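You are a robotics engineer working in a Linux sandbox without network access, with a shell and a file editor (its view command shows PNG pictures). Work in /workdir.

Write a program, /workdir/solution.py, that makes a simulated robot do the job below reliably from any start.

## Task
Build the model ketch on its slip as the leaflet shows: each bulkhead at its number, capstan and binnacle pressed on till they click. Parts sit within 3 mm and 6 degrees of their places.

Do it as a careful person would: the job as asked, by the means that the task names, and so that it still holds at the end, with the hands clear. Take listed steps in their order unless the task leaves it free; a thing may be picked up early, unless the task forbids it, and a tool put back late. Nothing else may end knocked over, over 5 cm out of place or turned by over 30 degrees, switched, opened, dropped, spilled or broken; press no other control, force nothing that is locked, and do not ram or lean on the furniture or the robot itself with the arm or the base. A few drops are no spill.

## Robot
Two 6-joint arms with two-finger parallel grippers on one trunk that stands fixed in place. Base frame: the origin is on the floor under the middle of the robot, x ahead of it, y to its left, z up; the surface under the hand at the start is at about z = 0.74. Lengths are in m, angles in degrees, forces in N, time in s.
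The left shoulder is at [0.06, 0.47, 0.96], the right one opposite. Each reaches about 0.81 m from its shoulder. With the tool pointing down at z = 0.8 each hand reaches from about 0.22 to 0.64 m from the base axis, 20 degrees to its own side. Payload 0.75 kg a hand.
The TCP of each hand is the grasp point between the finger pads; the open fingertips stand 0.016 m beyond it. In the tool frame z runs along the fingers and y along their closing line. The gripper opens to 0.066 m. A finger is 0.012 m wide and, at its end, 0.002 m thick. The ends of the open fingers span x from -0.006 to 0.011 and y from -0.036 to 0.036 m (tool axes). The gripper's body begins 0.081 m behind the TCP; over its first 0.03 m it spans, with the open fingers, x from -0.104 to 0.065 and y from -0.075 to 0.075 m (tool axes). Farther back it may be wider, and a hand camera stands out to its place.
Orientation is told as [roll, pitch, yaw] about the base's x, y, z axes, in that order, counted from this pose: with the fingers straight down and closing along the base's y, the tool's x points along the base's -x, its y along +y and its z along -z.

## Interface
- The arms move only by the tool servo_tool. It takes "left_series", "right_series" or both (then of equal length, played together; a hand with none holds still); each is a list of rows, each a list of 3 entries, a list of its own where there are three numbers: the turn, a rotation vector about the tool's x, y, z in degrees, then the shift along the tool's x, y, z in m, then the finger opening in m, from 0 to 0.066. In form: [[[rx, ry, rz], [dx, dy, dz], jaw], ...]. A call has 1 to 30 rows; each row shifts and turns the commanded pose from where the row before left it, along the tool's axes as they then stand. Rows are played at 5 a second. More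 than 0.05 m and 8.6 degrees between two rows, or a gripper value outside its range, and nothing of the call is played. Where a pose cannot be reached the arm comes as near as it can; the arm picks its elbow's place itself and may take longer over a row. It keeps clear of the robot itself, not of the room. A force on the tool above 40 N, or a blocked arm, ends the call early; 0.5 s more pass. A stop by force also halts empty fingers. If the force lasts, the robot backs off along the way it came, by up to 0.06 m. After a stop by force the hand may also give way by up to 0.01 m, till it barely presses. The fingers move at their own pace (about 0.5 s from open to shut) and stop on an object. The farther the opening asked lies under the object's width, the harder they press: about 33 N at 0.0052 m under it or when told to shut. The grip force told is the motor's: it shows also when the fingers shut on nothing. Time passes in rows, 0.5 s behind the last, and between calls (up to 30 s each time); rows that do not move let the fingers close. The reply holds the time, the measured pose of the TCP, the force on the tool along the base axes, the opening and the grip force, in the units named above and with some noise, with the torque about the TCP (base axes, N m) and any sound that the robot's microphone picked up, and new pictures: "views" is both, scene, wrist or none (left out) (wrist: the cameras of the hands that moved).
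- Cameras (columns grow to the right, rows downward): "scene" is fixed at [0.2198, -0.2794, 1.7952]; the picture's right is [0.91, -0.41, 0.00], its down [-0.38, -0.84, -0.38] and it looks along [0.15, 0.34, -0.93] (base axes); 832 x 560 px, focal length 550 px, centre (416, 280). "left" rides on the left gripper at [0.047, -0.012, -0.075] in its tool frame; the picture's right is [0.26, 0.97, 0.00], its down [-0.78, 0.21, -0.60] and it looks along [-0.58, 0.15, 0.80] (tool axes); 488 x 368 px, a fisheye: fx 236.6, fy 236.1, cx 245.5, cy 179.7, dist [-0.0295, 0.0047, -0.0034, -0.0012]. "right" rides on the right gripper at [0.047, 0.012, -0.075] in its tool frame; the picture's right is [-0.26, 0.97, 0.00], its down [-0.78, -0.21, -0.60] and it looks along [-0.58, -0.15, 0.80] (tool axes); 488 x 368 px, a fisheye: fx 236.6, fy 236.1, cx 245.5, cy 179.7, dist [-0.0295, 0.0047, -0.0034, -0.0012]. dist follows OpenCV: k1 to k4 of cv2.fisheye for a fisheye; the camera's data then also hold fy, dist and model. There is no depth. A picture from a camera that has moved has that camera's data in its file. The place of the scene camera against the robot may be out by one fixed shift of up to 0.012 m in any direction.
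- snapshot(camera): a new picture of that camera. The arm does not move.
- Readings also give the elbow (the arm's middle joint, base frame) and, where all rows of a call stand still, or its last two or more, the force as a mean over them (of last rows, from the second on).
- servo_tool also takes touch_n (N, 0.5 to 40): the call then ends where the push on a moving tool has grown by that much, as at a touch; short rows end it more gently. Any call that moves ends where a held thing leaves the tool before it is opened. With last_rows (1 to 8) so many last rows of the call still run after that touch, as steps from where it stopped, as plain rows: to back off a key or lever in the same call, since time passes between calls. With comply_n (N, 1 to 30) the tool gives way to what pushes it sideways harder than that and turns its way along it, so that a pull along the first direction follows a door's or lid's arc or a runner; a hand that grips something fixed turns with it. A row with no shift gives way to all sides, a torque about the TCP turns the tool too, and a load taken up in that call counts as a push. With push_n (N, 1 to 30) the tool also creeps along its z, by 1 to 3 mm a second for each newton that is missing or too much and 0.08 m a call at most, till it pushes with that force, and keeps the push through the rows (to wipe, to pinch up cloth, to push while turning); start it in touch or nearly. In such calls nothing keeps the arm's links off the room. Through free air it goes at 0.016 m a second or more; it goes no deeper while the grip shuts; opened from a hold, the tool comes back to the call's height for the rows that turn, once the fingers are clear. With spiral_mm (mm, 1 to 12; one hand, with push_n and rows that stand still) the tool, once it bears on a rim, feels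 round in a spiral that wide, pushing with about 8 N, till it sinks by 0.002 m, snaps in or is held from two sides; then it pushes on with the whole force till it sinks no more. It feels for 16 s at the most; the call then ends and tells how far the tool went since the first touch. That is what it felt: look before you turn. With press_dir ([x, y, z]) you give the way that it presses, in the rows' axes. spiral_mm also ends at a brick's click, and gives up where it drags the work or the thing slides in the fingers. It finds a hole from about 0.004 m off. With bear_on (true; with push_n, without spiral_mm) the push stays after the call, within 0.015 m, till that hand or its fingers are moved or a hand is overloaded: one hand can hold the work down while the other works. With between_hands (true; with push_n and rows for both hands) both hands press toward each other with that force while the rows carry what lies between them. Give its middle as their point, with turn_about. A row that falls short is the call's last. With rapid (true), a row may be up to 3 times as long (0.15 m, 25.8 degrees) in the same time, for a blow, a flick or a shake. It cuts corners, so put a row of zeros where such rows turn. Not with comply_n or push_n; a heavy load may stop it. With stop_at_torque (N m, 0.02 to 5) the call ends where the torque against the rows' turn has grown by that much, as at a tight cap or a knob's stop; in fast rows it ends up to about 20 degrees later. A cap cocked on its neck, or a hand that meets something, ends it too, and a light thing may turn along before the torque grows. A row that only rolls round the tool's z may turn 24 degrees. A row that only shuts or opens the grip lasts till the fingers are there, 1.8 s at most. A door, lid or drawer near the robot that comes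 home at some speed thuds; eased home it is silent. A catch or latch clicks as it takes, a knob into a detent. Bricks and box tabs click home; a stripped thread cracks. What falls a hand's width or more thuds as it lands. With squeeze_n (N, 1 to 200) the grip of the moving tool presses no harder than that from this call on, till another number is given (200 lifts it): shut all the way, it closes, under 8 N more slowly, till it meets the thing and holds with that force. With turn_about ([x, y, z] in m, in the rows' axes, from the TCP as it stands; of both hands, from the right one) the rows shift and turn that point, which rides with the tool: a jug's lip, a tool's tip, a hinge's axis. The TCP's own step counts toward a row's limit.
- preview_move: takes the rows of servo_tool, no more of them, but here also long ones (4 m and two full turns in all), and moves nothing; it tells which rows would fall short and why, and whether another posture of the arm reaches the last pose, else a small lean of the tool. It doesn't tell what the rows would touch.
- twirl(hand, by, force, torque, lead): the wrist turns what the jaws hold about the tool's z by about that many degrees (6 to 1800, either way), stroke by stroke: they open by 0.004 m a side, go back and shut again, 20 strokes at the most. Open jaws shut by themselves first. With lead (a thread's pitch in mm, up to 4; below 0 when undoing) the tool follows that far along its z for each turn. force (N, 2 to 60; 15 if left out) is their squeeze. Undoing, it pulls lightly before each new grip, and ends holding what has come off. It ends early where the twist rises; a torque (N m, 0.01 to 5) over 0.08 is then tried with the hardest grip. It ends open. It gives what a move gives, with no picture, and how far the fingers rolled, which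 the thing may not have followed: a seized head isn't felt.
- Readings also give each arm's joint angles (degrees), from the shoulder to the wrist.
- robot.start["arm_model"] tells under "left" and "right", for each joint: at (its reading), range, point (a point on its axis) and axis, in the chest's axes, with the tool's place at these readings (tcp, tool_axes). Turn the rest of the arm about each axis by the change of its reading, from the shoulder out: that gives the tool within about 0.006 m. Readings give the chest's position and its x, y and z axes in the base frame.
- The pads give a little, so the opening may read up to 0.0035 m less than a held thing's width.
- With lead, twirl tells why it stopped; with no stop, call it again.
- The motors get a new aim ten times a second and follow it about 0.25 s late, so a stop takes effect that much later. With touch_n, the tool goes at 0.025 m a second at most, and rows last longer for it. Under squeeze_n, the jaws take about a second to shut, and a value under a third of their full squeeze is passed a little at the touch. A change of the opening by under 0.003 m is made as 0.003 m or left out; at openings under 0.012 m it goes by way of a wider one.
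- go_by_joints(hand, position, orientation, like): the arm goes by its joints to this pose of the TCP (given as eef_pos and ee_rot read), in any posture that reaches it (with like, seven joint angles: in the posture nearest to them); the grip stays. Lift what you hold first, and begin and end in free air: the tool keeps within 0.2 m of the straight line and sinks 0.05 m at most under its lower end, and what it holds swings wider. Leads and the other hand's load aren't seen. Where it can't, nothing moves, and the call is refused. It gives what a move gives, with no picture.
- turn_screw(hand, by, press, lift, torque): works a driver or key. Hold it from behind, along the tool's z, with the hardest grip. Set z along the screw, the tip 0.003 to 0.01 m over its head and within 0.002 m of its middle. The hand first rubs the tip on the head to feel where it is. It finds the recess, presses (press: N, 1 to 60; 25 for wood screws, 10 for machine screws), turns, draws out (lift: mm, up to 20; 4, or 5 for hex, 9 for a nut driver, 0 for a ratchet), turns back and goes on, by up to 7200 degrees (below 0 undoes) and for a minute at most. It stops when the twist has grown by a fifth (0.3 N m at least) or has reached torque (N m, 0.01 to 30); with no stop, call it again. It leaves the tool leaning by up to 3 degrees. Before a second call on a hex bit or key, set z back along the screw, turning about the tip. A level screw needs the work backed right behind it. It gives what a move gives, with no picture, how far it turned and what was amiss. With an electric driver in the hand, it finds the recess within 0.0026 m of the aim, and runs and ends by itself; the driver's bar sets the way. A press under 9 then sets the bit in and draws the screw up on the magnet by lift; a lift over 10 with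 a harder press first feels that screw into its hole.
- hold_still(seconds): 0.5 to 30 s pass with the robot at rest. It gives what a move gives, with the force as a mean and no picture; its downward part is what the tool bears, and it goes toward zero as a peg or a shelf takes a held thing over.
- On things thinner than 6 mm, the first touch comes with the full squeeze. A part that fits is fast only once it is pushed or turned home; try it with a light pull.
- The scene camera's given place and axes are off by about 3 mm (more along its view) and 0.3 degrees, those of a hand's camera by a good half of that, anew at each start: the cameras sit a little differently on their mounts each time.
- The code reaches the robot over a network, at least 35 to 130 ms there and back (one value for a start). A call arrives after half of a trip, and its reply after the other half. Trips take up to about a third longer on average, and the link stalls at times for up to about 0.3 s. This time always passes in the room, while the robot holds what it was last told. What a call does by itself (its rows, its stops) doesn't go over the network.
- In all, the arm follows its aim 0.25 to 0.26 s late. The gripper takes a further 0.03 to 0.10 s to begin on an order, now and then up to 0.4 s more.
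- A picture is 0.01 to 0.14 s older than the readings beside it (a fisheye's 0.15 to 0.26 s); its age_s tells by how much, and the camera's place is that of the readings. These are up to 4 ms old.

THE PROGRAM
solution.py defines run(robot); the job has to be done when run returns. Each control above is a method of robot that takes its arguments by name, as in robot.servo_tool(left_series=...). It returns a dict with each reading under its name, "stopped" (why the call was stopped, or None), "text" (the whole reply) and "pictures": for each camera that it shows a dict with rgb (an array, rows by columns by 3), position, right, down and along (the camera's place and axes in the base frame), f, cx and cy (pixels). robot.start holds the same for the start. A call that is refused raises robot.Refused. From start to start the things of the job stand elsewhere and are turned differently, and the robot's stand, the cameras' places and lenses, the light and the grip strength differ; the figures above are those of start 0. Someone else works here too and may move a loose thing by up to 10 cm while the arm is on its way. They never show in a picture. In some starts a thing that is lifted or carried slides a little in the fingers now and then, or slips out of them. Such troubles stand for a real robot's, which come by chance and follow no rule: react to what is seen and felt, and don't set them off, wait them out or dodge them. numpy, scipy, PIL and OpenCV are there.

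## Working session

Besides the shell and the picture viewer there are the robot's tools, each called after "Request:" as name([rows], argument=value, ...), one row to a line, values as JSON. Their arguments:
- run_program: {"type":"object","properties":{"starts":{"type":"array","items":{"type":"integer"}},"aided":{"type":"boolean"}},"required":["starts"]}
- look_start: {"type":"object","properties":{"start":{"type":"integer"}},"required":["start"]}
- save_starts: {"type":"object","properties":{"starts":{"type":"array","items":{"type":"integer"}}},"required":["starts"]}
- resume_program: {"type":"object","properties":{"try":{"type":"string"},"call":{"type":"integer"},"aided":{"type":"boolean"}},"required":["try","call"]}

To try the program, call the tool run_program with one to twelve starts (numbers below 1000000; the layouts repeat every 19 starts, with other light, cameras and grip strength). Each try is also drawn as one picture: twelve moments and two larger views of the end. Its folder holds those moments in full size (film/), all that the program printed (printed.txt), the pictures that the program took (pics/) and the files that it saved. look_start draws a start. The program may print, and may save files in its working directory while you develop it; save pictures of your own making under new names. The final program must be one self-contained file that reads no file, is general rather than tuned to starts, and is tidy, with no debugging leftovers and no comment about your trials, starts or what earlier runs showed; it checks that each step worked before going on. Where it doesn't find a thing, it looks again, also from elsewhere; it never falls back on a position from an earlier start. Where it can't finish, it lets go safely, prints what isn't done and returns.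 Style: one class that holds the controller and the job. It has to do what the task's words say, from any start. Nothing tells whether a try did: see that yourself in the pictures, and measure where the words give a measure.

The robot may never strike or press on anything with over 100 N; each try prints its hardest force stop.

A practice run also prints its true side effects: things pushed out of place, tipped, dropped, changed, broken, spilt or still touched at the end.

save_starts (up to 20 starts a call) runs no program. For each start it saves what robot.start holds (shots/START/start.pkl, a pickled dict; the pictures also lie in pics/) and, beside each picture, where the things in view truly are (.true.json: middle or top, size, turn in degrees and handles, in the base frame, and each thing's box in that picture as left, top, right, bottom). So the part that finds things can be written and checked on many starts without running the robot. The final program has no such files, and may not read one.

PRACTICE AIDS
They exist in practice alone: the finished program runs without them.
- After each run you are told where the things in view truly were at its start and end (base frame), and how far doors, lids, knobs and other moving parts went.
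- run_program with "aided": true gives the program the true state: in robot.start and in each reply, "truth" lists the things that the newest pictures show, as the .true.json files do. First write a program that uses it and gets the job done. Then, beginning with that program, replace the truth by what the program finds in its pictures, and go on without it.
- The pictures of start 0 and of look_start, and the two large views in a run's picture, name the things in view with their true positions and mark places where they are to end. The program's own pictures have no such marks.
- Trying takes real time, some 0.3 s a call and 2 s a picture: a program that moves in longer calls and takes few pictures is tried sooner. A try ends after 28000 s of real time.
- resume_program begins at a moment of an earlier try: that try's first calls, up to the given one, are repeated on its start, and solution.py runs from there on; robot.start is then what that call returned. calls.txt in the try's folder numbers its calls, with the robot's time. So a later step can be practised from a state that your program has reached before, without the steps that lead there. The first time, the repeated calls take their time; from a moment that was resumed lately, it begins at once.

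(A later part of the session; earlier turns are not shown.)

```bash
cd /workdir && cat src/job.py
```

```text
    # ------------------------------------------------------------ taking and releasing

    def take(self, arm, thing, turned, k, skew=np.eye(4)):
        """Grip a thing that stands still. One that is gripped askew is only good for putting down in a better place."""
        thing.local = thing.local @ thing.turns[turned]
        grip, width = thing.grasps.poses[0, k], thing.grasps.widths[k]
        thing.picks += 1
        thing.grasps.costs[k] += 0.3
        goal, obstacles = self.place(thing) @ grip @ skew, self.obstacles()
        wide = clearance(hand_bodies(shifted(goal, Z * 0.05), WIDEST), obstacles, 0.01) >= 0.01
        self.travel(arm, shifted(goal, Z * 0.05), WIDEST if wide else self.opening(goal, width, obstacles)[0])
        self.confirm(arm, thing)
        goal, askew = self.place(thing) @ grip @ skew, skew[1, 1] < 0.98
        arm.jaw, _ = self.opening(goal, width, self.obstacles())
        self.glide(arm, shifted(goal, Z * 0.04), shifted(goal, Z * 0.016), pace=0.008)
        if not self.lower(arm, arm, goal, 0, 7 * MM, 4 * MM, 0.7) and self.height(arm, goal) > 2.5 * MM:
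            thing.lost = True
            raise RuntimeError(f'the fingers landed on something by the {thing.name}')
        self.ease(arm)
        self.grip(arm, thing, grip, width, 0.012 * askew)
        thing.snags = SNAGS * askew

    def grip(self, arm, thing, grip, width, doubt=0):
        thing.touched, thing.grip = True, grip
        self.set_jaw(arm, 0.0)
        if not -4.5 * MM - doubt < arm.width - width < 2.5 * MM + doubt:
            thing.lost = True
            raise RuntimeError(f'the fingers missed the {thing.name}')

    def confirm(self, arm, thing):
        """Look whether a thing is still where it was."""
        root, view = self.root(thing), self.snap(arm.camera)
        self.observe(view, *[self.board] * (root.host is not None))
        for shift, angle in ((1.5 * MM, 0.7 * DEG), (8 * MM, 5 * DEG)):
            self.loosen(root, (shift, shift, 0), (0, 0, angle))
            self.loosen(thing, 0.15 * shift, 0.15 * angle)
            if self.shows(view, thing) is not False:
                return
        (thing if root is thing or self.shows(view, root) else root).lost = True
        raise RuntimeError(f'the {thing.name} is not where it was')

    def pinch(self, arm, part):
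        """Hang a part on the hand that grips it. The fingers square it up and centre it; along them it lies as it may."""
        slide = inverse(self.place(arm) @ PADS) @ self.place(part) @ part.grip @ PADS
        slide = pose(slide[:3, 3] * (1, 0, 1), turn(Y * difference(slide, np.eye(4))[4]))
        self.put(part, arm, PADS @ slide @ inverse(part.grip @ PADS), *IN_HAND)
        arm.held = part

    def lift(self, arm, part):
        self.pinch(arm, part)
        here, part.pressed, part.clicked = self.place(arm), False, False
        self.glide(arm, *[shifted(here, Z * height) for height in (0.004, 0.01, 0.018, 0.028, 0.07)], pace=0.014)

    def let_go(self, arm, parent):
        self.ease(arm)
        part, arm.held = arm.held, None
        self.hang(part, parent, 2 * MM, 3 * DEG)
        self.withdraw(arm)

    def withdraw(self, arm, rises=(0.5, 0, 1)):
        """Open the fingers and draw them back the freest way."""
        here, obstacles = self.place(arm), self.obstacles() + self.bodies(self.other(arm))
        if arm.jaw == 0:
            self.set_jaw(arm, self.opening(here, arm.width + 2 * MM, obstacles)[0])
        ways = [unit(Z * share - here[:3, 2] * (1 - share)) for share in rises]
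        way = max(ways, key=lambda way: sum(clearance(hand_bodies(shifted(here, way * s), arm.width), obstacles, 0.012)
                                            for s in (0.008, 0.016, 0.03, 0.05)))
        self.glide(arm, *[shifted(here, way * s) for s in (0.006, 0.016, 0.05)], pace=0.014)

    def put_down(self, arm, part, goal):
        self.travel(arm, shifted(self.tool_for(arm, part, goal), Z * 0.04))
        self.glide(arm, shifted(self.tool_for(arm, part, goal), Z * 0.012))
        self.lower(arm, part, goal, -8 * MM, 6 * MM)
        self.let_go(arm, None)
        part.lost = True

    def hand_over(self, giver, part, hold, turned, k):
        """Hold a part out and take it with the other hand."""
        taker, grip, width = self.other(giver), part.grasps.poses[turned, k], part.grasps.widths[k]
        self.travel(giver, self.tool_for(giver, part, hold))
        self.travel(taker, self.place(part) @ grip @ pose(-Z * 0.09), WIDEST)
        self.see_held(giver, part, [self.snap(giver.camera), self.snap(taker.camera)])
        if np.linalg.norm(difference(self.place(part), hold) * (1, 1, 1, 0.1, 0.1, 0.1)) > 0.025:
            raise RuntimeError(f'the {part.name} has shifted in the hand')
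        taker.jaw, goal = min(width + 0.014, WIDEST), self.place(part) @ grip
        self.glide(taker, goal @ pose(-Z * 0.05), goal @ pose(-Z * 0.022))
        self.reach_in(taker, goal)
        self.grip(taker, part, grip, width)
        self.pinch(taker, part)
        self.loosen(part, MM, 2 * DEG, PADS[:3, 3])
        giver.held = None
        self.withdraw(giver, (0,))

    def drag(self, base, goal):
        """Take a base near its middle and slide it over the bench."""
        plan = self.plan_drag(base, goal)
        if plan is None:
            raise LookupError(f'no way to slide the {base.name}')
        self.take(plan[0], base, *plan[1:])
        self.slide(plan[0], base, goal)

    def tow(self, arm, grip, path):
        """Take the slip by an end and slide it over the bench."""
        self.travel(arm, self.place(self.slip) @ grip @ pose(-Z * 0.06), WIDEST)
        self.confirm(arm, self.slip)
        arm.jaw, goal = 0.022, self.place(self.slip) @ grip
        self.glide(arm, goal @ pose(-Z * 0.05), goal @ pose(-Z * 0.02), pace=0.008)
        self.reach_in(arm, goal)
        self.grip(arm, self.slip, grip, 6 * MM)
        self.slide(arm, self.slip, *path)

    def slide(self, arm, base, *path):
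        grip = inverse(self.place(base)) @ self.place(arm)
        try:
            self.glide(arm, *[T @ grip for T in path], pace=0.008)
        finally:
            moved = self.place(arm) @ inverse(grip)
            self.put(base, None, flat_pose(*moved[:2, 3], TABLE, yaw_of(moved)), (6 * MM, 6 * MM, 0.4 * MM),
                     (0.1 * DEG, 0.1 * DEG, 4 * DEG), self.place(arm)[:3, 3])
        self.withdraw(arm)
        self.set_jaw(arm, WIDEST)
        self.confirm(arm, base)

    # ------------------------------------------------------------ fitting a part

    def watch(self, arm, part, tool):
        """Have the other hand's camera look at a held part and at its seat, from another side than the last time."""
        point = self.seat(part)[:3, 3] + Z * (part.entry + 0.015)
        helper, things = self.other(arm), [self.things[part.host], part]
        avoid = hand_bodies(shifted(tool, Z * part.entry / 2), WIDEST)
        for sights, ranges in ((part.sights, (0.13, 0.18, 0.25)), ((), (0.13, 0.18, 0.25, 0.32, 0.4))):
            q = self.viewpoint(helper, point, things, sights, ranges, avoid, tool[:3, 1])
            if q is not None:
                self.travel(helper, q, WIDEST)
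                part.sights = [self.sight(helper.camera, point)]
                return

    def see_hull(self, *cameras):
        """Take pictures and measure the hull in them; the slip may have been pushed."""
        views, hull = [self.snap(camera) for camera in cameras], [self.slip] + [self.deck] * (self.deck.parent is self.slip)
        for shift, angle in ((MM, 0.5 * DEG), (8 * MM, 4 * DEG)):
            self.loosen(self.slip, (shift, shift, 0), (0, 0, angle))
            if any([any(self.observe(view, *hull).values()) for view in views]):
                return views
        self.slip.lost = True
        raise RuntimeError('the slip is not where it was')

    def see_held(self, arm, part, views):
        """Measure a held part, which may have slid in the fingers."""
        self.loosen(part, (1.2 * MM, 0.2 * MM, 1.2 * MM), (0.3 * DEG, 2 * DEG, 0.3 * DEG), PADS[:3, 3])
        fits = [self.measure(view, part) for view in views]
        if any(fit.good for fit in fits) and all(fit.share > 0.7 * part.least or fit.count < 20 for fit in fits):
            return
        tool = self.place(arm)
        fit = any_slide(views, part, tool, part.local, self.shapes(part))
        shows = fit.share > 0.9 * part.least
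        self.put(part, arm, inverse(tool) @ fit.pose if shows else part.local, *IN_HAND)
        if not shows or not any([self.measure(view, part).good for view in views]):
            raise RuntimeError(f'the {part.name} does not show in the hand')

    def fit(self, arm, part, turned):
        """Put a held part into its seat and release it."""
        tool = self.tool_for(arm, part, self.seat(part) @ turned)
        self.travel(arm, shifted(tool, Z * (part.entry + 0.036)))
        self.watch(arm, part, tool)
        for attempt in range(5):
            self.see_held(arm, part, self.see_hull(self.other(arm).camera, arm.camera))
            goal = shifted(self.seat(part) @ turned, aim_off(part.tries))
            error = difference(self.place(part), goal)
            if np.linalg.norm(error[:2]) < (0.9 + 0.4 * attempt) * MM and np.linalg.norm(error[3:]) < 1.5 * DEG and error[2] < part.entry + 7 * MM:
                if self.feel_in(arm, part, goal):
                    break
                part.tries += 1
                self.glide(arm, shifted(self.place(arm), Z * (part.entry + 0.012 - self.height(part, goal))))
            elif self.plan_fit(arm, part) is None:
                return
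            elif attempt < 4:
                self.close_in(arm, part, goal, part.entry + 3.5 * MM)
        else:
            raise RuntimeError(f'the {part.name} did not go in')
        self.lower(arm, part, goal, 6 * MM, 10 * MM, 8 * MM, 0)
        self.push_home(arm, part, 3)

    def feel_in(self, arm, part, goal):
        """Lower a part until its seat has caught it; where it lands on a rim, rub it round lightly."""
        self.lower(arm, part, goal, part.entry + 1.5 * MM, 5.5 * MM)
        for _ in range(5):
            if np.linalg.norm(difference(self.place(part), goal)[:2]) > 0.6 * MM and self.height(part, goal) > part.entry:
                self.step_down(arm, part, goal, 0.2 * MM)
        self.lower(arm, part, goal, part.caught + 0.012, 5.5 * MM, 5 * MM)
        for radius in (2.5 * MM, 4 * MM, None):
            if self.lower(arm, part, goal, part.caught, 5.5 * MM, 2.5 * MM):
                return True
            if radius:
                self.play(arm, [shifted(arm.aim, (x, y, 0)) for x, y in circle(0, 0, radius, 8)] + [arm.aim])
        return False

    def push_home(self, arm, part, force):
        """Push a held part into its seat with about that force, or until it clicks if it has to; then release it."""
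        goal = self.seat(part)
        self.lower(arm, part, goal, -6 * MM, 6 * MM, 4 * MM, 0)
        aim, tool = arm.aim, self.place(arm)
        for _ in range(14 if part.clicks and (part.pressed or tool[2, 2] < -0.8) else force // 3):
            if part.clicked or self.reply[arm.name + '_wrist_force'][2] > 34 or self.height(part, goal) < -6 * MM:
                break
            self.press(arm, tool, 3)
        self.play(arm, [shifted(aim, Z * self.height(arm, tool))], rest=0, stride=8 * MM)
        self.let_go(arm, self.things[part.host])
        self.check_seat(part, self.other(arm).camera, arm.camera)

    def push_again(self, arm, part):
        """Push a part that has stuck on its way in; arm is the one that holds it, or None."""
        if arm is None:
            arm = self.seize(part)
            self.pinch(arm, part)
            part.pressed = True
        self.push_home(arm, part, 12 if part.pressed else 3)

    def check_seat(self, part, *cameras):
        """Measure a released part; it may have sunk home or stayed as it was."""
        host, released, views = self.things[part.host], part.local, self.see_hull(*cameras)
        rise = max(released[2, 3] - part.seat[2, 3], 0) / 2
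        home = shifted(part.seat @ self.nearest_turn(part), Z * rise)
        for local, shift, angle in ((home, (0.6 * MM, 0.6 * MM, rise + 1.5 * MM), DEG), (released, 5 * MM, 8 * DEG)):
            self.put(part, host, local, shift, angle)
            if any([self.measure(view, part).good for view in views]):
                return
        part.lost = True

    def nearest_turn(self, part):
        axes = (inverse(self.seat(part)) @ self.place(part))[:3, :3]
        return max(part.turns, key=lambda turned: np.sum(turned[:3, :3] * axes))

    def misfit(self, part):
        """The step from a part's seat to the part."""
        return difference(self.place(part), self.seat(part) @ self.nearest_turn(part)) * (1, 1, 1, 1, 1, len(part.turns) <= 2)

    def caught(self, part):
        step = self.misfit(part)
        return np.linalg.norm(step[:2]) < 2.5 * MM and step[2] < part.caught and np.linalg.norm(step[3:]) < 6 * DEG

    def seated(self, part):
        if part.lost or self.holder(part):
            return False
        step = self.misfit(part)
        home = part.clicked or not part.clicks or part.pressed and step[2] < 0.7 * MM
        return home and np.linalg.norm(step[:3] * (1, 1, 0.85)) < 2.2 * MM and np.linalg.norm(step[3:]) < 4 * DEG

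    def holder(self, part):
        return next((arm for arm in self.arms.values() if arm.held is part), None)

    # ------------------------------------------------------------ the job

    def make_room(self, part):
        """Draw the rack and the slip within reach for a part and for those that follow it."""
        ahead = self.parts[next(k for k, other in enumerate(self.parts) if other is part):]
        if part.parent is self.rack and not np.isfinite(self.best_turns(self.pick_options(part))).any():
            stand = self.plan_stand(self.rack, [self.pick_needs(other) for other in ahead if other.parent is self.rack])
            if stand is not None:
                self.drag(self.rack, stand)
        group = [other for other in ahead if other.name[:4] == 'bulk' or part.name[:4] != 'bulk']
        stand = self.plan_stand(self.slip, [self.seat_needs(other) for other in group if not other.lost])
        if stand is not None:
            self.drag(self.slip, stand)

    def seize(self, part):
        """Grip a part, if possible in a way that lets it be fitted; tells with which arm."""
        if len(part.turns) > 2 and abs(self.place(part)[2, 2]) < 0.95:
            axes = self.place(part)
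            part.local = part.local @ flat_pose(0, 0, 0, np.arctan2(axes[2, 1], axes[2, 0]))
        plan, cost = self.plan_carry(part)
        if (cost > 3 or part.name in ('bulkhead 1', 'deck')) and not self.caught(part):
            self.make_room(part)
            plan, cost = self.plan_carry(part)
        if cost > 6 and not self.caught(part):
            pick, pick_cost = self.plan_pick(part)
            plan = pick if pick_cost + 3 < cost else plan
        if plan is None:
            raise LookupError(f'no way to take the {part.name}')
        self.take(plan[0], part, *plan[1:])
        return plan[0]

    def set_aside(self, arm):
        """Put down what a hand holds."""
        part = arm.held
        goal, _ = self.plan_relay(arm, part, inverse(part.local), arm.width, self.fit_costs(part))
        if goal is None:
            raise LookupError(f'no place to put down the {part.name}')
        self.put_down(arm, part, goal)

    def advance(self, part):
        """Do the next thing that brings a part to its seat."""
        lost, arm = [thing for thing in (self.slip, self.rack, part) if thing.lost], self.holder(part)
        if lost:
            self.find(lost[0])
        elif self.caught(part) and (arm or not part.pressed):
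            self.push_again(arm, part)
        elif arm is None:
            self.lift(self.seize(part), part)
        elif part.snags >= SNAGS:
            self.set_aside(arm)
        elif (turned := self.plan_fit(arm, part)) is not None:
            self.fit(arm, part, turned)
        elif detour := self.plan_detour(arm, part, inverse(part.local), arm.width):
            detour[0](*detour[1:])
        else:
            self.set_aside(arm)

    def recover(self):
        """After a step that failed: note what was dropped, and bring empty hands clear."""
        for arm in self.arms.values():
            if arm.held and arm.width < 2 * MM:
                self.put(arm.held, None, pose((*self.middle(arm.held)[:2], TABLE)), 0.05, 30 * DEG)
                arm.held.lost, arm.held = True, None
            self.ease(arm)
            if not arm.held and clearance(self.bodies(arm), self.obstacles() + self.bodies(self.other(arm)), 0.015) < 0.015:
                self.withdraw(arm)

    def persist(self, thing, done, step, patience=30):
        """Repeat a step with a thing until it is done, whatever goes wrong on the way; tells whether it is."""
        failed = False
        while patience > 0 and not done(thing):
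            patience -= 1
            try:
                if failed:
                    self.recover()
                step(thing)
                failed = False
            except (RuntimeError, LookupError, self.robot.Refused) as trouble:
                print(f'{thing.name}: {trouble}')
                patience -= 12 if isinstance(trouble, LookupError) else 1
                thing.snags, failed = thing.snags + 1, True
        return done(thing)

    def mount(self, part):
        return self.persist(part, self.seated, self.advance)

    def review(self, parts):
        """Look whether mounted parts are still in their seats."""
        view = None
        for part in (part for part in parts if not self.riders(part)):
            self.loosen(part, 0.7 * MM, 0.7 * DEG)
            with suppress(RuntimeError):
                if not (view and self.shows(view, part)):
                    view = None
                    view = self.look(self.middle(part), [part], ranges=(0.2, 0.26))
                    if not self.shows(view, part):
                        view = None
                        self.verify(part)

    def assemble(self, parts):
        """Mount parts in their order, until a review finds them all in their seats; tells whether they are."""
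        for _ in range(3):
            if not all(self.mount(part) for part in parts):
                return False
            self.review(parts)
            if all(map(self.seated, parts)):
                return True
        return False

    def at_home(self, base):
        return not base.lost and astray(self.place(base), base.home) < 0.03

    def bring_home(self, base):
        """Do the next thing that brings a base back to where it stood; a slip with its deck on can only be towed."""
        if base.lost:
            self.find(base)
        elif self.deck.parent is not base:
            step = difference(base.home, self.place(base))
            goals = (nudged(self.place(base), step * share) for share in (1, 0.9, 0.8, 0.6, 0.4))
            self.drag(base, next((goal for goal in goals if self.plan_drag(base, goal)), base.home))
        elif plan := self.plan_tow(base.home):
            self.tow(*plan)
        else:
            raise LookupError('no way to tow it back')

    def build(self):
        """Do the job, put the bases back and clear the hands; tells what is not done."""
        arms, bases = self.arms.values(), [self.rack, self.slip]
        if not self.persist(self.bench, lambda _: all(arm.calibrated for arm in arms), lambda _: self.survey(), 14):
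            return ['nothing is built']
        _ = self.assemble(self.parts[:7]) and self.assemble(self.parts[7:])
        for arm in arms:
            if arm.held:
                self.persist(arm.held, lambda part: not self.holder(part), lambda part: self.set_aside(self.holder(part)), 4)
        for base in bases + [self.rack]:
            self.persist(base, self.at_home, self.bring_home, 13)
        for arm in arms:
            self.persist(self.bench, lambda _: self.resting(arm), lambda _: self.rest(arm), 4)
        return ([f'the {part.name} is not in its place' for part in self.parts if not self.seated(part)]
                + [f'the {base.name} is not back where it stood' for base in bases if not self.at_home(base)])
```

Request:
run_program(starts=[0,1,3,4,5,6,7,8], aided=true)

```text
start 0: the program ran to its end; ended at 1420 s after 852 calls; force stops 0; side effects: none; picture: runs/031_start0/film.png
truly, at the start (base frame, m): keel building slip middle [0.552, 0.097, 0.791], turned -87.0 degrees; bulkhead middle [0.426, 0.439, 0.773], turned -2.0 degrees; bulkhead middle [0.558, 0.435, 0.773], turned -2.0 degrees; bulkhead middle [0.338, 0.442, 0.773], turned -2.0 degrees; bulkhead middle [0.602, 0.433, 0.773], turned -2.0 degrees; bulkhead middle [0.47, 0.438, 0.773], turned -2.0 degrees; bulkhead middle [0.382, 0.44, 0.773], turned -2.0 degrees; bulkhead middle [0.514, 0.436, 0.773], turned -2.0 degrees; ship deck middle [0.453, -0.192, 0.76], turned 0.0 degrees; ship cabin middle [0.274, -0.288, 0.758], turned -47.0 degrees; dinghy middle [0.629, -0.266, 0.753], turned -90.0 degrees; short mast middle [0.54, -0.308, 0.816], turned -90.0 degrees; tall mast middle [0.59, -0.308, 0.841], turned -90.0 degrees; capstan middle [0.437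, -0.324, 0.761], turned -90.0 degrees; binnacle middle [0.485, -0.292, 0.764], turned -90.0 degrees; bulkhead board middle [0.47, 0.438, 0.75], turned -92.0 degrees
truly, at the end (base frame, m): keel building slip middle [0.534, 0.096, 0.791], turned -88.0 degrees; bulkhead middle [0.537, -0.021, 0.801], turned -88.0 degrees; bulkhead middle [0.536, 0.021, 0.801], turned 93.0 degrees; bulkhead middle [0.535, 0.063, 0.801], turned -86.0 degrees; bulkhead middle [0.534, 0.105, 0.801], turned -88.0 degrees; bulkhead middle [0.533, 0.147, 0.801], turned 92.0 degrees; bulkhead middle [0.53, 0.231, 0.801], turned -88.0 degrees; ship deck middle [0.534, 0.098, 0.838], turned -88.0 degrees; ship cabin middle [0.533, 0.132, 0.843], turned -88.0 degrees; dinghy middle [0.535, 0.076, 0.851], turned 92.0 degrees; short mast middle [0.532, 0.168, 0.864], turned -117.0 degrees; tall mast middle [0.536, 0.042, 0.889], turned 17.0 degrees; capstan middle [0.537, 0.0, 0.843], turned -178.0 degrees; binnacle middle [0.531, 0.21, 0.846], turned -93.0 degrees; bulkhead board middle [0.475, 0.438, 0.75], turned -92.0 degrees; ship fittings board middle [0.454, -0.241, 0.755], turned -90.0 degrees

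start 1: the program ran to its end; ended at 1601 s after 997 calls; force stops 0; side effects: none; picture: runs/031_start1/film.png
truly, at the start (base frame, m): keel building slip middle [0.515, 0.043, 0.791], turned -96.0 degrees; bulkhead middle [0.424, 0.389, 0.773], turned 0.0 degrees; bulkhead middle [0.556, 0.388, 0.773], turned 0.0 degrees; bulkhead middle [0.336, 0.39, 0.773], turned 0.0 degrees; bulkhead middle [0.6, 0.388, 0.773], turned 0.0 degrees; bulkhead middle [0.468, 0.389, 0.773], turned 0.0 degrees; bulkhead middle [0.38, 0.39, 0.773], turned 0.0 degrees; bulkhead middle [0.512, 0.389, 0.773], turned 0.0 degrees; ship deck middle [0.46, -0.234, 0.76], turned 2.0 degrees; ship cabin middle [0.302, -0.358, 0.761], turned -25.0 degrees; dinghy middle [0.446, -0.352, 0.756], turned 64.0 degrees; short mast middle [0.551, -0.348, 0.816], turned -88.0 degrees; tall mast middle [0.601, -0.346, 0.841], turned -88.0 degrees; capstan middle [0.499, -0.365, 0.761], turned -122.0 degrees; binnacle middle [0.58, -0.397, 0.753], turned -92.0 degrees; ship fittings board middle [0.464, -0.282, 0.755], turned -88.0 degrees
truly, at the end (base frame, m): keel building slip middle [0.505, 0.049, 0.791], turned -98.0 degrees; bulkhead middle [0.488, -0.067, 0.801], turned -98.0 degrees; bulkhead middle [0.494, -0.025, 0.801], turned 83.0 degrees; bulkhead middle [0.5, 0.017, 0.801], turned -97.0 degrees; bulkhead middle [0.506, 0.058, 0.801], turned 82.0 degrees; bulkhead middle [0.524, 0.183, 0.801], turned -99.0 degrees; ship deck middle [0.505, 0.051, 0.838], turned -98.0 degrees; ship cabin middle [0.51, 0.086, 0.843], turned -99.0 degrees; dinghy middle [0.502, 0.031, 0.851], turned -99.0 degrees; short mast middle [0.515, 0.12, 0.864], turned -79.0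 degrees; tall mast middle [0.497, -0.004, 0.889], turned -55.0 degrees; capstan middle [0.491, -0.046, 0.843], turned 55.0 degrees; binnacle middle [0.521, 0.162, 0.847], turned -10.0 degrees; bulkhead board middle [0.472, 0.388, 0.75], turned -90.0 degrees; ship fittings board middle [0.463, -0.282, 0.755], turned -88.0 degrees

start 3: the program ran to its end; ended at 1428 s after 887 calls; force stops 0; side effects: none; picture: runs/031_start3/film.png
truly, at the start (base frame, m): keel building slip middle [0.509, 0.045, 0.791], turned -88.0 degrees; bulkhead middle [0.427, 0.404, 0.773], turned -11.0 degrees; bulkhead middle [0.556, 0.379, 0.773], turned -11.0 degrees; bulkhead middle [0.34, 0.421, 0.773], turned -11.0 degrees; bulkhead middle [0.599, 0.37, 0.773], turned -11.0 degrees; bulkhead middle [0.47, 0.396, 0.773], turned -11.0 degrees; bulkhead middle [0.383, 0.413, 0.773], turned -11.0 degrees; bulkhead middle [0.513, 0.387, 0.773], turned -11.0 degrees; ship deck middle [0.457, -0.226, 0.76], turned 1.0 degrees; ship cabin middle [0.298, -0.379, 0.761], turned 43.0 degrees; dinghy middle [0.392, -0.341, 0.756], turned -89.0 degrees; short mast middle [0.545, -0.342, 0.816], turned -89.0 degrees; tall mast middle [0.595, -0.341, 0.841], turned -89.0 degrees; capstan middle [0.462, -0.412, 0.753], turned 167.0 degrees; binnacle middle [0.508, -0.415, 0.749], turned -86.0 degrees; bulkhead board middle [0.47, 0.396, 0.75], turned -101.0 degrees
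truly, at the end (base frame, m): keel building slip middle [0.518, 0.046, 0.791], turned -95.0 degrees; bulkhead middle [0.507, -0.071, 0.801], turned 85.0 degrees; bulkhead middle [0.511, -0.029, 0.801], turned -95.0 degrees; bulkhead middle [0.515, 0.013, 0.801], turned 85.0 degrees; bulkhead middle [0.518, 0.055, 0.801], turned -95.0 degrees; bulkhead middle [0.522, 0.097, 0.801], turned -95.0 degrees; bulkhead middle [0.529, 0.18, 0.801], turned 85.0 degrees; ship deck middle [0.518, 0.048, 0.838], turned -95.0 degrees; ship cabin middle [0.521, 0.083, 0.843], turned -95.0 degrees; dinghy middle [0.516, 0.027, 0.851], turned 85.0 degrees; short mast middle [0.524, 0.118, 0.864], turned 40.0 degrees; tall mast middle [0.513, -0.008, 0.889], turned -80.0 degrees; capstan middle [0.509, -0.05, 0.843], turned 179.0 degrees; binnacle middle [0.528, 0.16, 0.846], turned 1.0 degrees; bulkhead board middle [0.469, 0.396, 0.75], turned -101.0 degrees; ship fittings board middle [0.459, -0.274, 0.755], turned -89.0 degrees

start 4: the program ran to its end; ended at 1351 s after 860 calls; force stops 0; side effects: none; picture: runs/031_start4/film.png
truly, at the start (base frame, m): keel building slip middle [0.561, 0.032, 0.791], turned -88.0 degrees; bulkhead middle [0.416, 0.413, 0.773], turned -4.0 degrees; bulkhead middle [0.548, 0.404, 0.773], turned -4.0 degrees; bulkhead middle [0.328, 0.419, 0.773], turned -4.0 degrees; bulkhead middle [0.591, 0.401, 0.773], turned -4.0 degrees; bulkhead middle [0.46, 0.41, 0.773], turned -4.0 degrees; bulkhead middle [0.372, 0.416, 0.773], turned -4.0 degrees; bulkhead middle [0.504, 0.407, 0.773], turned -4.0 degrees; ship deck middle [0.453, -0.242, 0.76], turned 0.0 degrees; ship cabin middle [0.274, -0.334, 0.758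], turned 80.0 degrees; dinghy middle [0.387, -0.356, 0.756], turned -90.0 degrees; short mast middle [0.54, -0.358, 0.816], turned -90.0 degrees; tall mast middle [0.59, -0.358, 0.841], turned -90.0 degrees; capstan middle [0.479, -0.372, 0.761], turned -132.0 degrees; binnacle middle [0.578, -0.414, 0.749], turned 141.0 degrees; ship fittings board middle [0.455, -0.29, 0.755], turned -90.0 degrees
truly, at the end (base frame, m): keel building slip middle [0.545, 0.051, 0.791], turned -91.0 degrees; bulkhead middle [0.543, -0.024, 0.801], turned 89.0 degrees; bulkhead middle [0.544, 0.018, 0.801], turned -91.0 degrees; bulkhead middle [0.545, 0.06, 0.801], turned 89.0 degrees; bulkhead middle [0.546, 0.102, 0.801], turned -91.0 degrees; bulkhead middle [0.547, 0.144, 0.801], turned 89.0 degrees; bulkhead middle [0.548, 0.186, 0.801], turned -91.0 degrees; ship deck middle [0.545, 0.053, 0.838], turned -91.0 degrees; ship cabin middle [0.545, 0.088, 0.843], turned -91.0 degrees; dinghy middle [0.544, 0.032, 0.851], turned 89.0 degrees; short mast middle [0.546, 0.123, 0.864], turned 44.0 degrees; tall mast middle [0.544, -0.003, 0.889], turned -76.0 degrees; capstan middle [0.543, -0.045, 0.843], turned -68.0 degrees; binnacle middle [0.547, 0.165, 0.846], turned -136.0 degrees; bulkhead board middle [0.46, 0.41, 0.75], turned -94.0 degrees; ship fittings board middle [0.455, -0.29, 0.755], turned -90.0 degrees

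start 5: the program ran to its end; ended at 1653 s after 975 calls; force stops 0; side effects: none; picture: runs/031_start5/film.png
truly, at the start (base frame, m): keel building slip middle [0.614, 0.097, 0.791], turned -91.0 degrees; bulkhead middle [0.517, 0.43, 0.773], turned 7.0 degrees; bulkhead middle [0.648, 0.447, 0.773], turned 7.0 degrees; bulkhead middle [0.429, 0.418, 0.773], turned 7.0 degrees; bulkhead middle [0.691, 0.452, 0.773], turned 7.0 degrees; bulkhead middle [0.56, 0.435, 0.773], turned 7.0 degrees; bulkhead middle [0.473, 0.424, 0.773], turned 7.0 degrees; bulkhead middle [0.604, 0.441, 0.773], turned 7.0 degrees; ship deck middle [0.556, -0.186, 0.76], turned -1.0 degrees; ship cabin middle [0.377, -0.309, 0.758], turned 157.0 degrees; dinghy middle [0.487, -0.298, 0.756], turned -91.0 degrees; short mast middle [0.64, -0.304, 0.816], turned -91.0 degrees; tall mast middle [0.69, -0.305, 0.841], turned -91.0 degrees; capstan middle [0.557, -0.369, 0.751], turned 1.0 degrees; binnacle middle [0.608, -0.351, 0.753], turned -79.0 degrees; ship fittings board middle [0.557, -0.234, 0.755], turned -91.0 degrees
truly, at the end (base frame, m): keel building slip middle [0.593, 0.097, 0.791], turned -95.0 degrees; bulkhead middle [0.604, 0.231, 0.801], turned 85.0 degrees; ship deck middle [0.593, 0.099, 0.838], turned -95.0 degrees; ship cabin middle [0.596, 0.133, 0.843], turned 86.0 degrees; dinghy middle [0.591, 0.078, 0.851], turned -95.0 degrees; short mast middle [0.599, 0.169, 0.864], turned -33.0 degrees; tall mast middle [0.589, 0.043, 0.889], turned -50.0 degrees; capstan middle [0.585, 0.001, 0.843], turned -17.0 degrees; binnacle middle [0.602, 0.211, 0.846], turned -159.0 degrees; bulkhead board middle [0.558, 0.433, 0.75],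 turned -82.0 degrees

start 6: the program ran to its end; ended at 1477 s after 877 calls; force stops 0; side effects: none; picture: runs/031_start6/film.png
truly, at the start (base frame, m): keel building slip middle [0.499, 0.03, 0.791], turned -87.0 degrees; bulkhead middle [0.442, 0.375, 0.773], turned 0.0 degrees; bulkhead middle [0.574, 0.375, 0.773], turned 0.0 degrees; bulkhead middle [0.354, 0.375, 0.773], turned 0.0 degrees; bulkhead middle [0.618, 0.375, 0.773], turned 0.0 degrees; bulkhead middle [0.486, 0.375, 0.773], turned 0.0 degrees; bulkhead middle [0.398, 0.375, 0.773], turned 0.0 degrees; bulkhead middle [0.53, 0.375, 0.773], turned 0.0 degrees; ship deck middle [0.45, -0.248, 0.76], turned -1.0 degrees; ship cabin middle [0.277, -0.394, 0.759], turned -50.0 degrees; dinghy middle [0.382, -0.41, 0.755], turned -72.0 degrees; short mast middle [0.536, -0.365, 0.816], turned -91.0 degrees; tall mast middle [0.586, -0.366, 0.841], turned -91.0 degrees; capstan middle [0.433, -0.38, 0.761], turned -91.0 degrees; binnacle middle [0.605, -0.414, 0.753], turned -61.0 degrees; bulkhead board middle [0.486, 0.375, 0.75], turned -90.0 degrees
truly, at the end (base frame, m): keel building slip middle [0.502, 0.037, 0.791], turned -88.0 degrees; bulkhead middle [0.507, -0.08, 0.801], turned -88.0 degrees; bulkhead middle [0.505, -0.038, 0.801], turned 93.0 degrees; bulkhead middle [0.503, 0.004, 0.801], turned -86.0 degrees; bulkhead middle [0.502, 0.046, 0.801], turned 93.0 degrees; bulkhead middle [0.501, 0.088, 0.801], turned 92.0 degrees; bulkhead middle [0.499, 0.13, 0.801], turned 92.0 degrees; bulkhead middle [0.497, 0.172, 0.801], turned -88.0 degrees; ship deck middle [0.502, 0.039, 0.838], turned -88.0 degrees; ship cabin middle [0.501, 0.073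, 0.843], turned -88.0 degrees; dinghy middle [0.503, 0.018, 0.851], turned -87.0 degrees; short mast middle [0.5, 0.109, 0.864], turned -75.0 degrees; tall mast middle [0.504, -0.017, 0.889], turned -72.0 degrees; capstan middle [0.506, -0.059, 0.843], turned -131.0 degrees; binnacle middle [0.498, 0.151, 0.846], turned 179.0 degrees; bulkhead board middle [0.485, 0.375, 0.75], turned -90.0 degrees

start 7: the program ran to its end; ended at 1254 s after 821 calls; force stops 0; side effects: none; picture: runs/031_start7/film.png
truly, at the start (base frame, m): keel building slip middle [0.418, 0.085, 0.791], turned -89.0 degrees; bulkhead middle [0.375, 0.441, 0.773], turned 4.0 degrees; bulkhead middle [0.507, 0.45, 0.773], turned 4.0 degrees; bulkhead middle [0.287, 0.434, 0.773], turned 4.0 degrees; bulkhead middle [0.551, 0.453, 0.773], turned 4.0 degrees; bulkhead middle [0.419, 0.444, 0.773], turned 4.0 degrees; bulkhead middle [0.331, 0.437, 0.773], turned 4.0 degrees; bulkhead middle [0.463, 0.447, 0.773], turned 4.0 degrees; ship deck middle [0.408, -0.215, 0.76], turned -3.0 degrees; ship cabin middle [0.248, -0.35, 0.761], turned 36.0 degrees; dinghy middle [0.354, -0.297, 0.756], turned -179.0 degrees; short mast middle [0.488, -0.336, 0.816], turned -93.0 degrees; tall mast middle [0.538, -0.339, 0.841], turned -93.0 degrees; capstan middle [0.402, -0.297, 0.761], turned -93.0 degrees; binnacle middle [0.453, -0.331, 0.757], turned -89.0 degrees; ship fittings board middle [0.407, -0.263, 0.755], turned -93.0 degrees
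truly, at the end (base frame, m): keel building slip middle [0.422, 0.086, 0.791], turned -100.0 degrees; bulkhead middle [0.402, -0.029, 0.801], turned -100.0 degrees; bulkhead middle [0.409, 0.012, 0.801], turned 80.0 degrees; bulkhead middle [0.417, 0.054, 0.801], turned -100.0 degrees; bulkhead middle [0.446, 0.219, 0.801], turned 80.0 degrees; ship deck middle [0.423, 0.088, 0.838], turned -100.0 degrees; ship cabin middle [0.429, 0.122, 0.843], turned -100.0 degrees; dinghy middle [0.419, 0.067, 0.851], turned 80.0 degrees; short mast middle [0.435, 0.157, 0.864], turned 35.0 degrees; tall mast middle [0.413, 0.033, 0.889], turned -85.0 degrees; capstan middle [0.406, -0.008, 0.843], turned 51.0 degrees; binnacle middle [0.442, 0.198, 0.846], turned -127.0 degrees; bulkhead board middle [0.425, 0.444, 0.75], turned -86.0 degrees; ship fittings board middle [0.407, -0.263, 0.755], turned -93.0 degrees; hut roof middle [0.518, -0.645, 0.772], turned -90.0 degrees

start 8: the program ran to its end; ended at 1625 s after 1002 calls; force stops 0; side effects: none; picture: runs/031_start8/film.png
truly, at the start (base frame, m): keel building slip middle [0.462, 0.099, 0.791], turned -74.0 degrees; bulkhead middle [0.413, 0.443, 0.773], turned 5.0 degrees; bulkhead middle [0.544, 0.454, 0.773], turned 5.0 degrees; bulkhead middle [0.325, 0.436, 0.773], turned 5.0 degrees; bulkhead middle [0.588, 0.457, 0.773], turned 5.0 degrees; bulkhead middle [0.457, 0.447, 0.773], turned 5.0 degrees; bulkhead middle [0.369, 0.439, 0.773], turned 5.0 degrees; bulkhead middle [0.501, 0.45, 0.773], turned 5.0 degrees; ship deck middle [0.453, -0.192, 0.76], turned 0.0 degrees; ship cabin middle [0.305, -0.354, 0.76], turned -22.0 degrees; dinghy middle [0.38, -0.294, 0.756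], turned 93.0 degrees; short mast middle [0.54, -0.308, 0.816], turned -90.0 degrees; tall mast middle [0.59, -0.308, 0.841], turned -90.0 degrees; capstan middle [0.411, -0.38, 0.751], turned 12.0 degrees; binnacle middle [0.475, -0.363, 0.752], turned -70.0 degrees; ship fittings board middle [0.455, -0.24, 0.755], turned -90.0 degrees
truly, at the end (base frame, m): keel building slip middle [0.443, 0.098, 0.791], turned -77.0 degrees; bulkhead middle [0.469, -0.016, 0.801], turned -77.0 degrees; bulkhead middle [0.459, 0.025, 0.801], turned 104.0 degrees; bulkhead middle [0.45, 0.066, 0.801], turned -76.0 degrees; bulkhead middle [0.441, 0.107, 0.801], turned -77.0 degrees; bulkhead middle [0.413, 0.23, 0.801], turned 103.0 degrees; ship deck middle [0.442, 0.1, 0.838], turned -77.0 degrees; ship cabin middle [0.434, 0.134, 0.843], turned -76.0 degrees; dinghy middle [0.447, 0.08, 0.851], turned -77.0 degrees; short mast middle [0.427, 0.168, 0.864], turned -107.0 degrees; tall mast middle [0.455, 0.045, 0.889], turned -38.0 degrees; capstan middle [0.464, 0.004, 0.843], turned -167.0 degrees; binnacle middle [0.418, 0.209, 0.846], turned 12.0 degrees; bulkhead board middle [0.454, 0.446, 0.75], turned -85.0 degrees; ship fittings board middle [0.455, -0.24, 0.755], turned -90.0 degrees
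```

```bash
cd /workdir && python3 dev/lg.py 031 | cut -c1-260 | head -120
```

```text
== 0 S42 [42]drag slip B1+60 B2+51 B3+50 B4+52 B5+57 B6+57 B7+48 [424]review 7 [] [424]drag slip DECK+60 CAPST+45 [563]push_again BINNA+61 CABIN+50 [642]TROUBLE ('the fingers missed the dinghy') [648]examine dinghy (0.645 -0.267 0.766 y154 t0) [654]found dingh
== 1 S43 [43]drag slip B1+63 B2+51 B3+48 B4+58 B5+49 [353]FF [4.7 -1.3 19.7] q3 90 B6+88 B7+58 [460]review 2 [] [460]drag slip DECK+71 CAPST+39 [578]set_aside right [578]put_down [591]examine binnacle (0.388 0.005 0.774 y5 t0) [595]found binnacle (0.377 0.021 
== 3 S45 [45]drag slip B1+61 B2+49 B3+52 B4+49 B5+50 B6+51 B7+45 [407]review 5 [] [407]drag slip DECK+61 [509]push_again CAPST+110 [583]hand_over BINNA+50 CABIN+41 [675]REPLY servo_tool stopped in row 4 (right hand): the held thing left the tool; the commanded
== 4 S40 [40]drag slip B1+73 B2+62 B3+48 B4+52 B5+50 B6+50 B7+48 [428]review 5 [] [428]drag slip DECK+76 [546]push_again CAPST+72 [583]hand_over BINNA+55 CABIN+45 DINGH+40 SHORT+54 TALL +44 [818]review 9 [] [818]home slip [-231.8 24.8 3.3] [-2.9 -1.6 -0.7] [83
== 5 S56 [56]drag slip [119]FF [2.1 -0.1 23.8] q3 62 B1+101 [174]hand_over B2+67 B3+58 [282]drag rack B4+60 B5+53 B6+49 B7+51 [497]review 2 [] [497]drag slip [521]put_down [541]found deck (0.451 -0.203 0.748 y180 t0) [-2. -2. -0.5] 3s DECK+92 [629]push_again C
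== 6 S45 [45]drag slip B1+64 B2+51 B3+49 B4+56 B5+47 B6+60 B7+49 [426]review 5 [] [426]drag slip DECK+60 CAPST+42 [536]hand_over BINNA+58 CABIN+51 [642]TROUBLE ('the fingers missed the dinghy') [648]examine dinghy (0.383 -0.393 0.750 y-64 t0) [653]found dinghy
== 7 S44 [85]FF [-0.1 -0.8 24.6] q3 63 B1+78 B2+61 B3+51 B4+61 B5+59 B6+49 B7+46 [451]review 2 [] [451]drag slip DECK+62 CAPST+50 [572]hand_over BINNA+54 CABIN+41 DINGH+36 SHORT+44 TALL +49 [792]review 7 [] [792]home slip [-115.1 6.2 0.5] [-0.9 -4. 0.1] [806]h
== 8 S41 [41]drag slip B1+59 B2+53 B3+50 B4+50 B5+58 B6+48 B7+48 [413]review 6 [] [413]drag slip [469]FF [1.2 2. 15.8] q3 66 DECK+134 [582]push_again CAPST+64 [615]hand_over [653]FF [0.8 -5.5 9.3] q3 104 [673]FF [1. -1. 11.4] q3 104 [676]TROUBLE ('the binnacle
```

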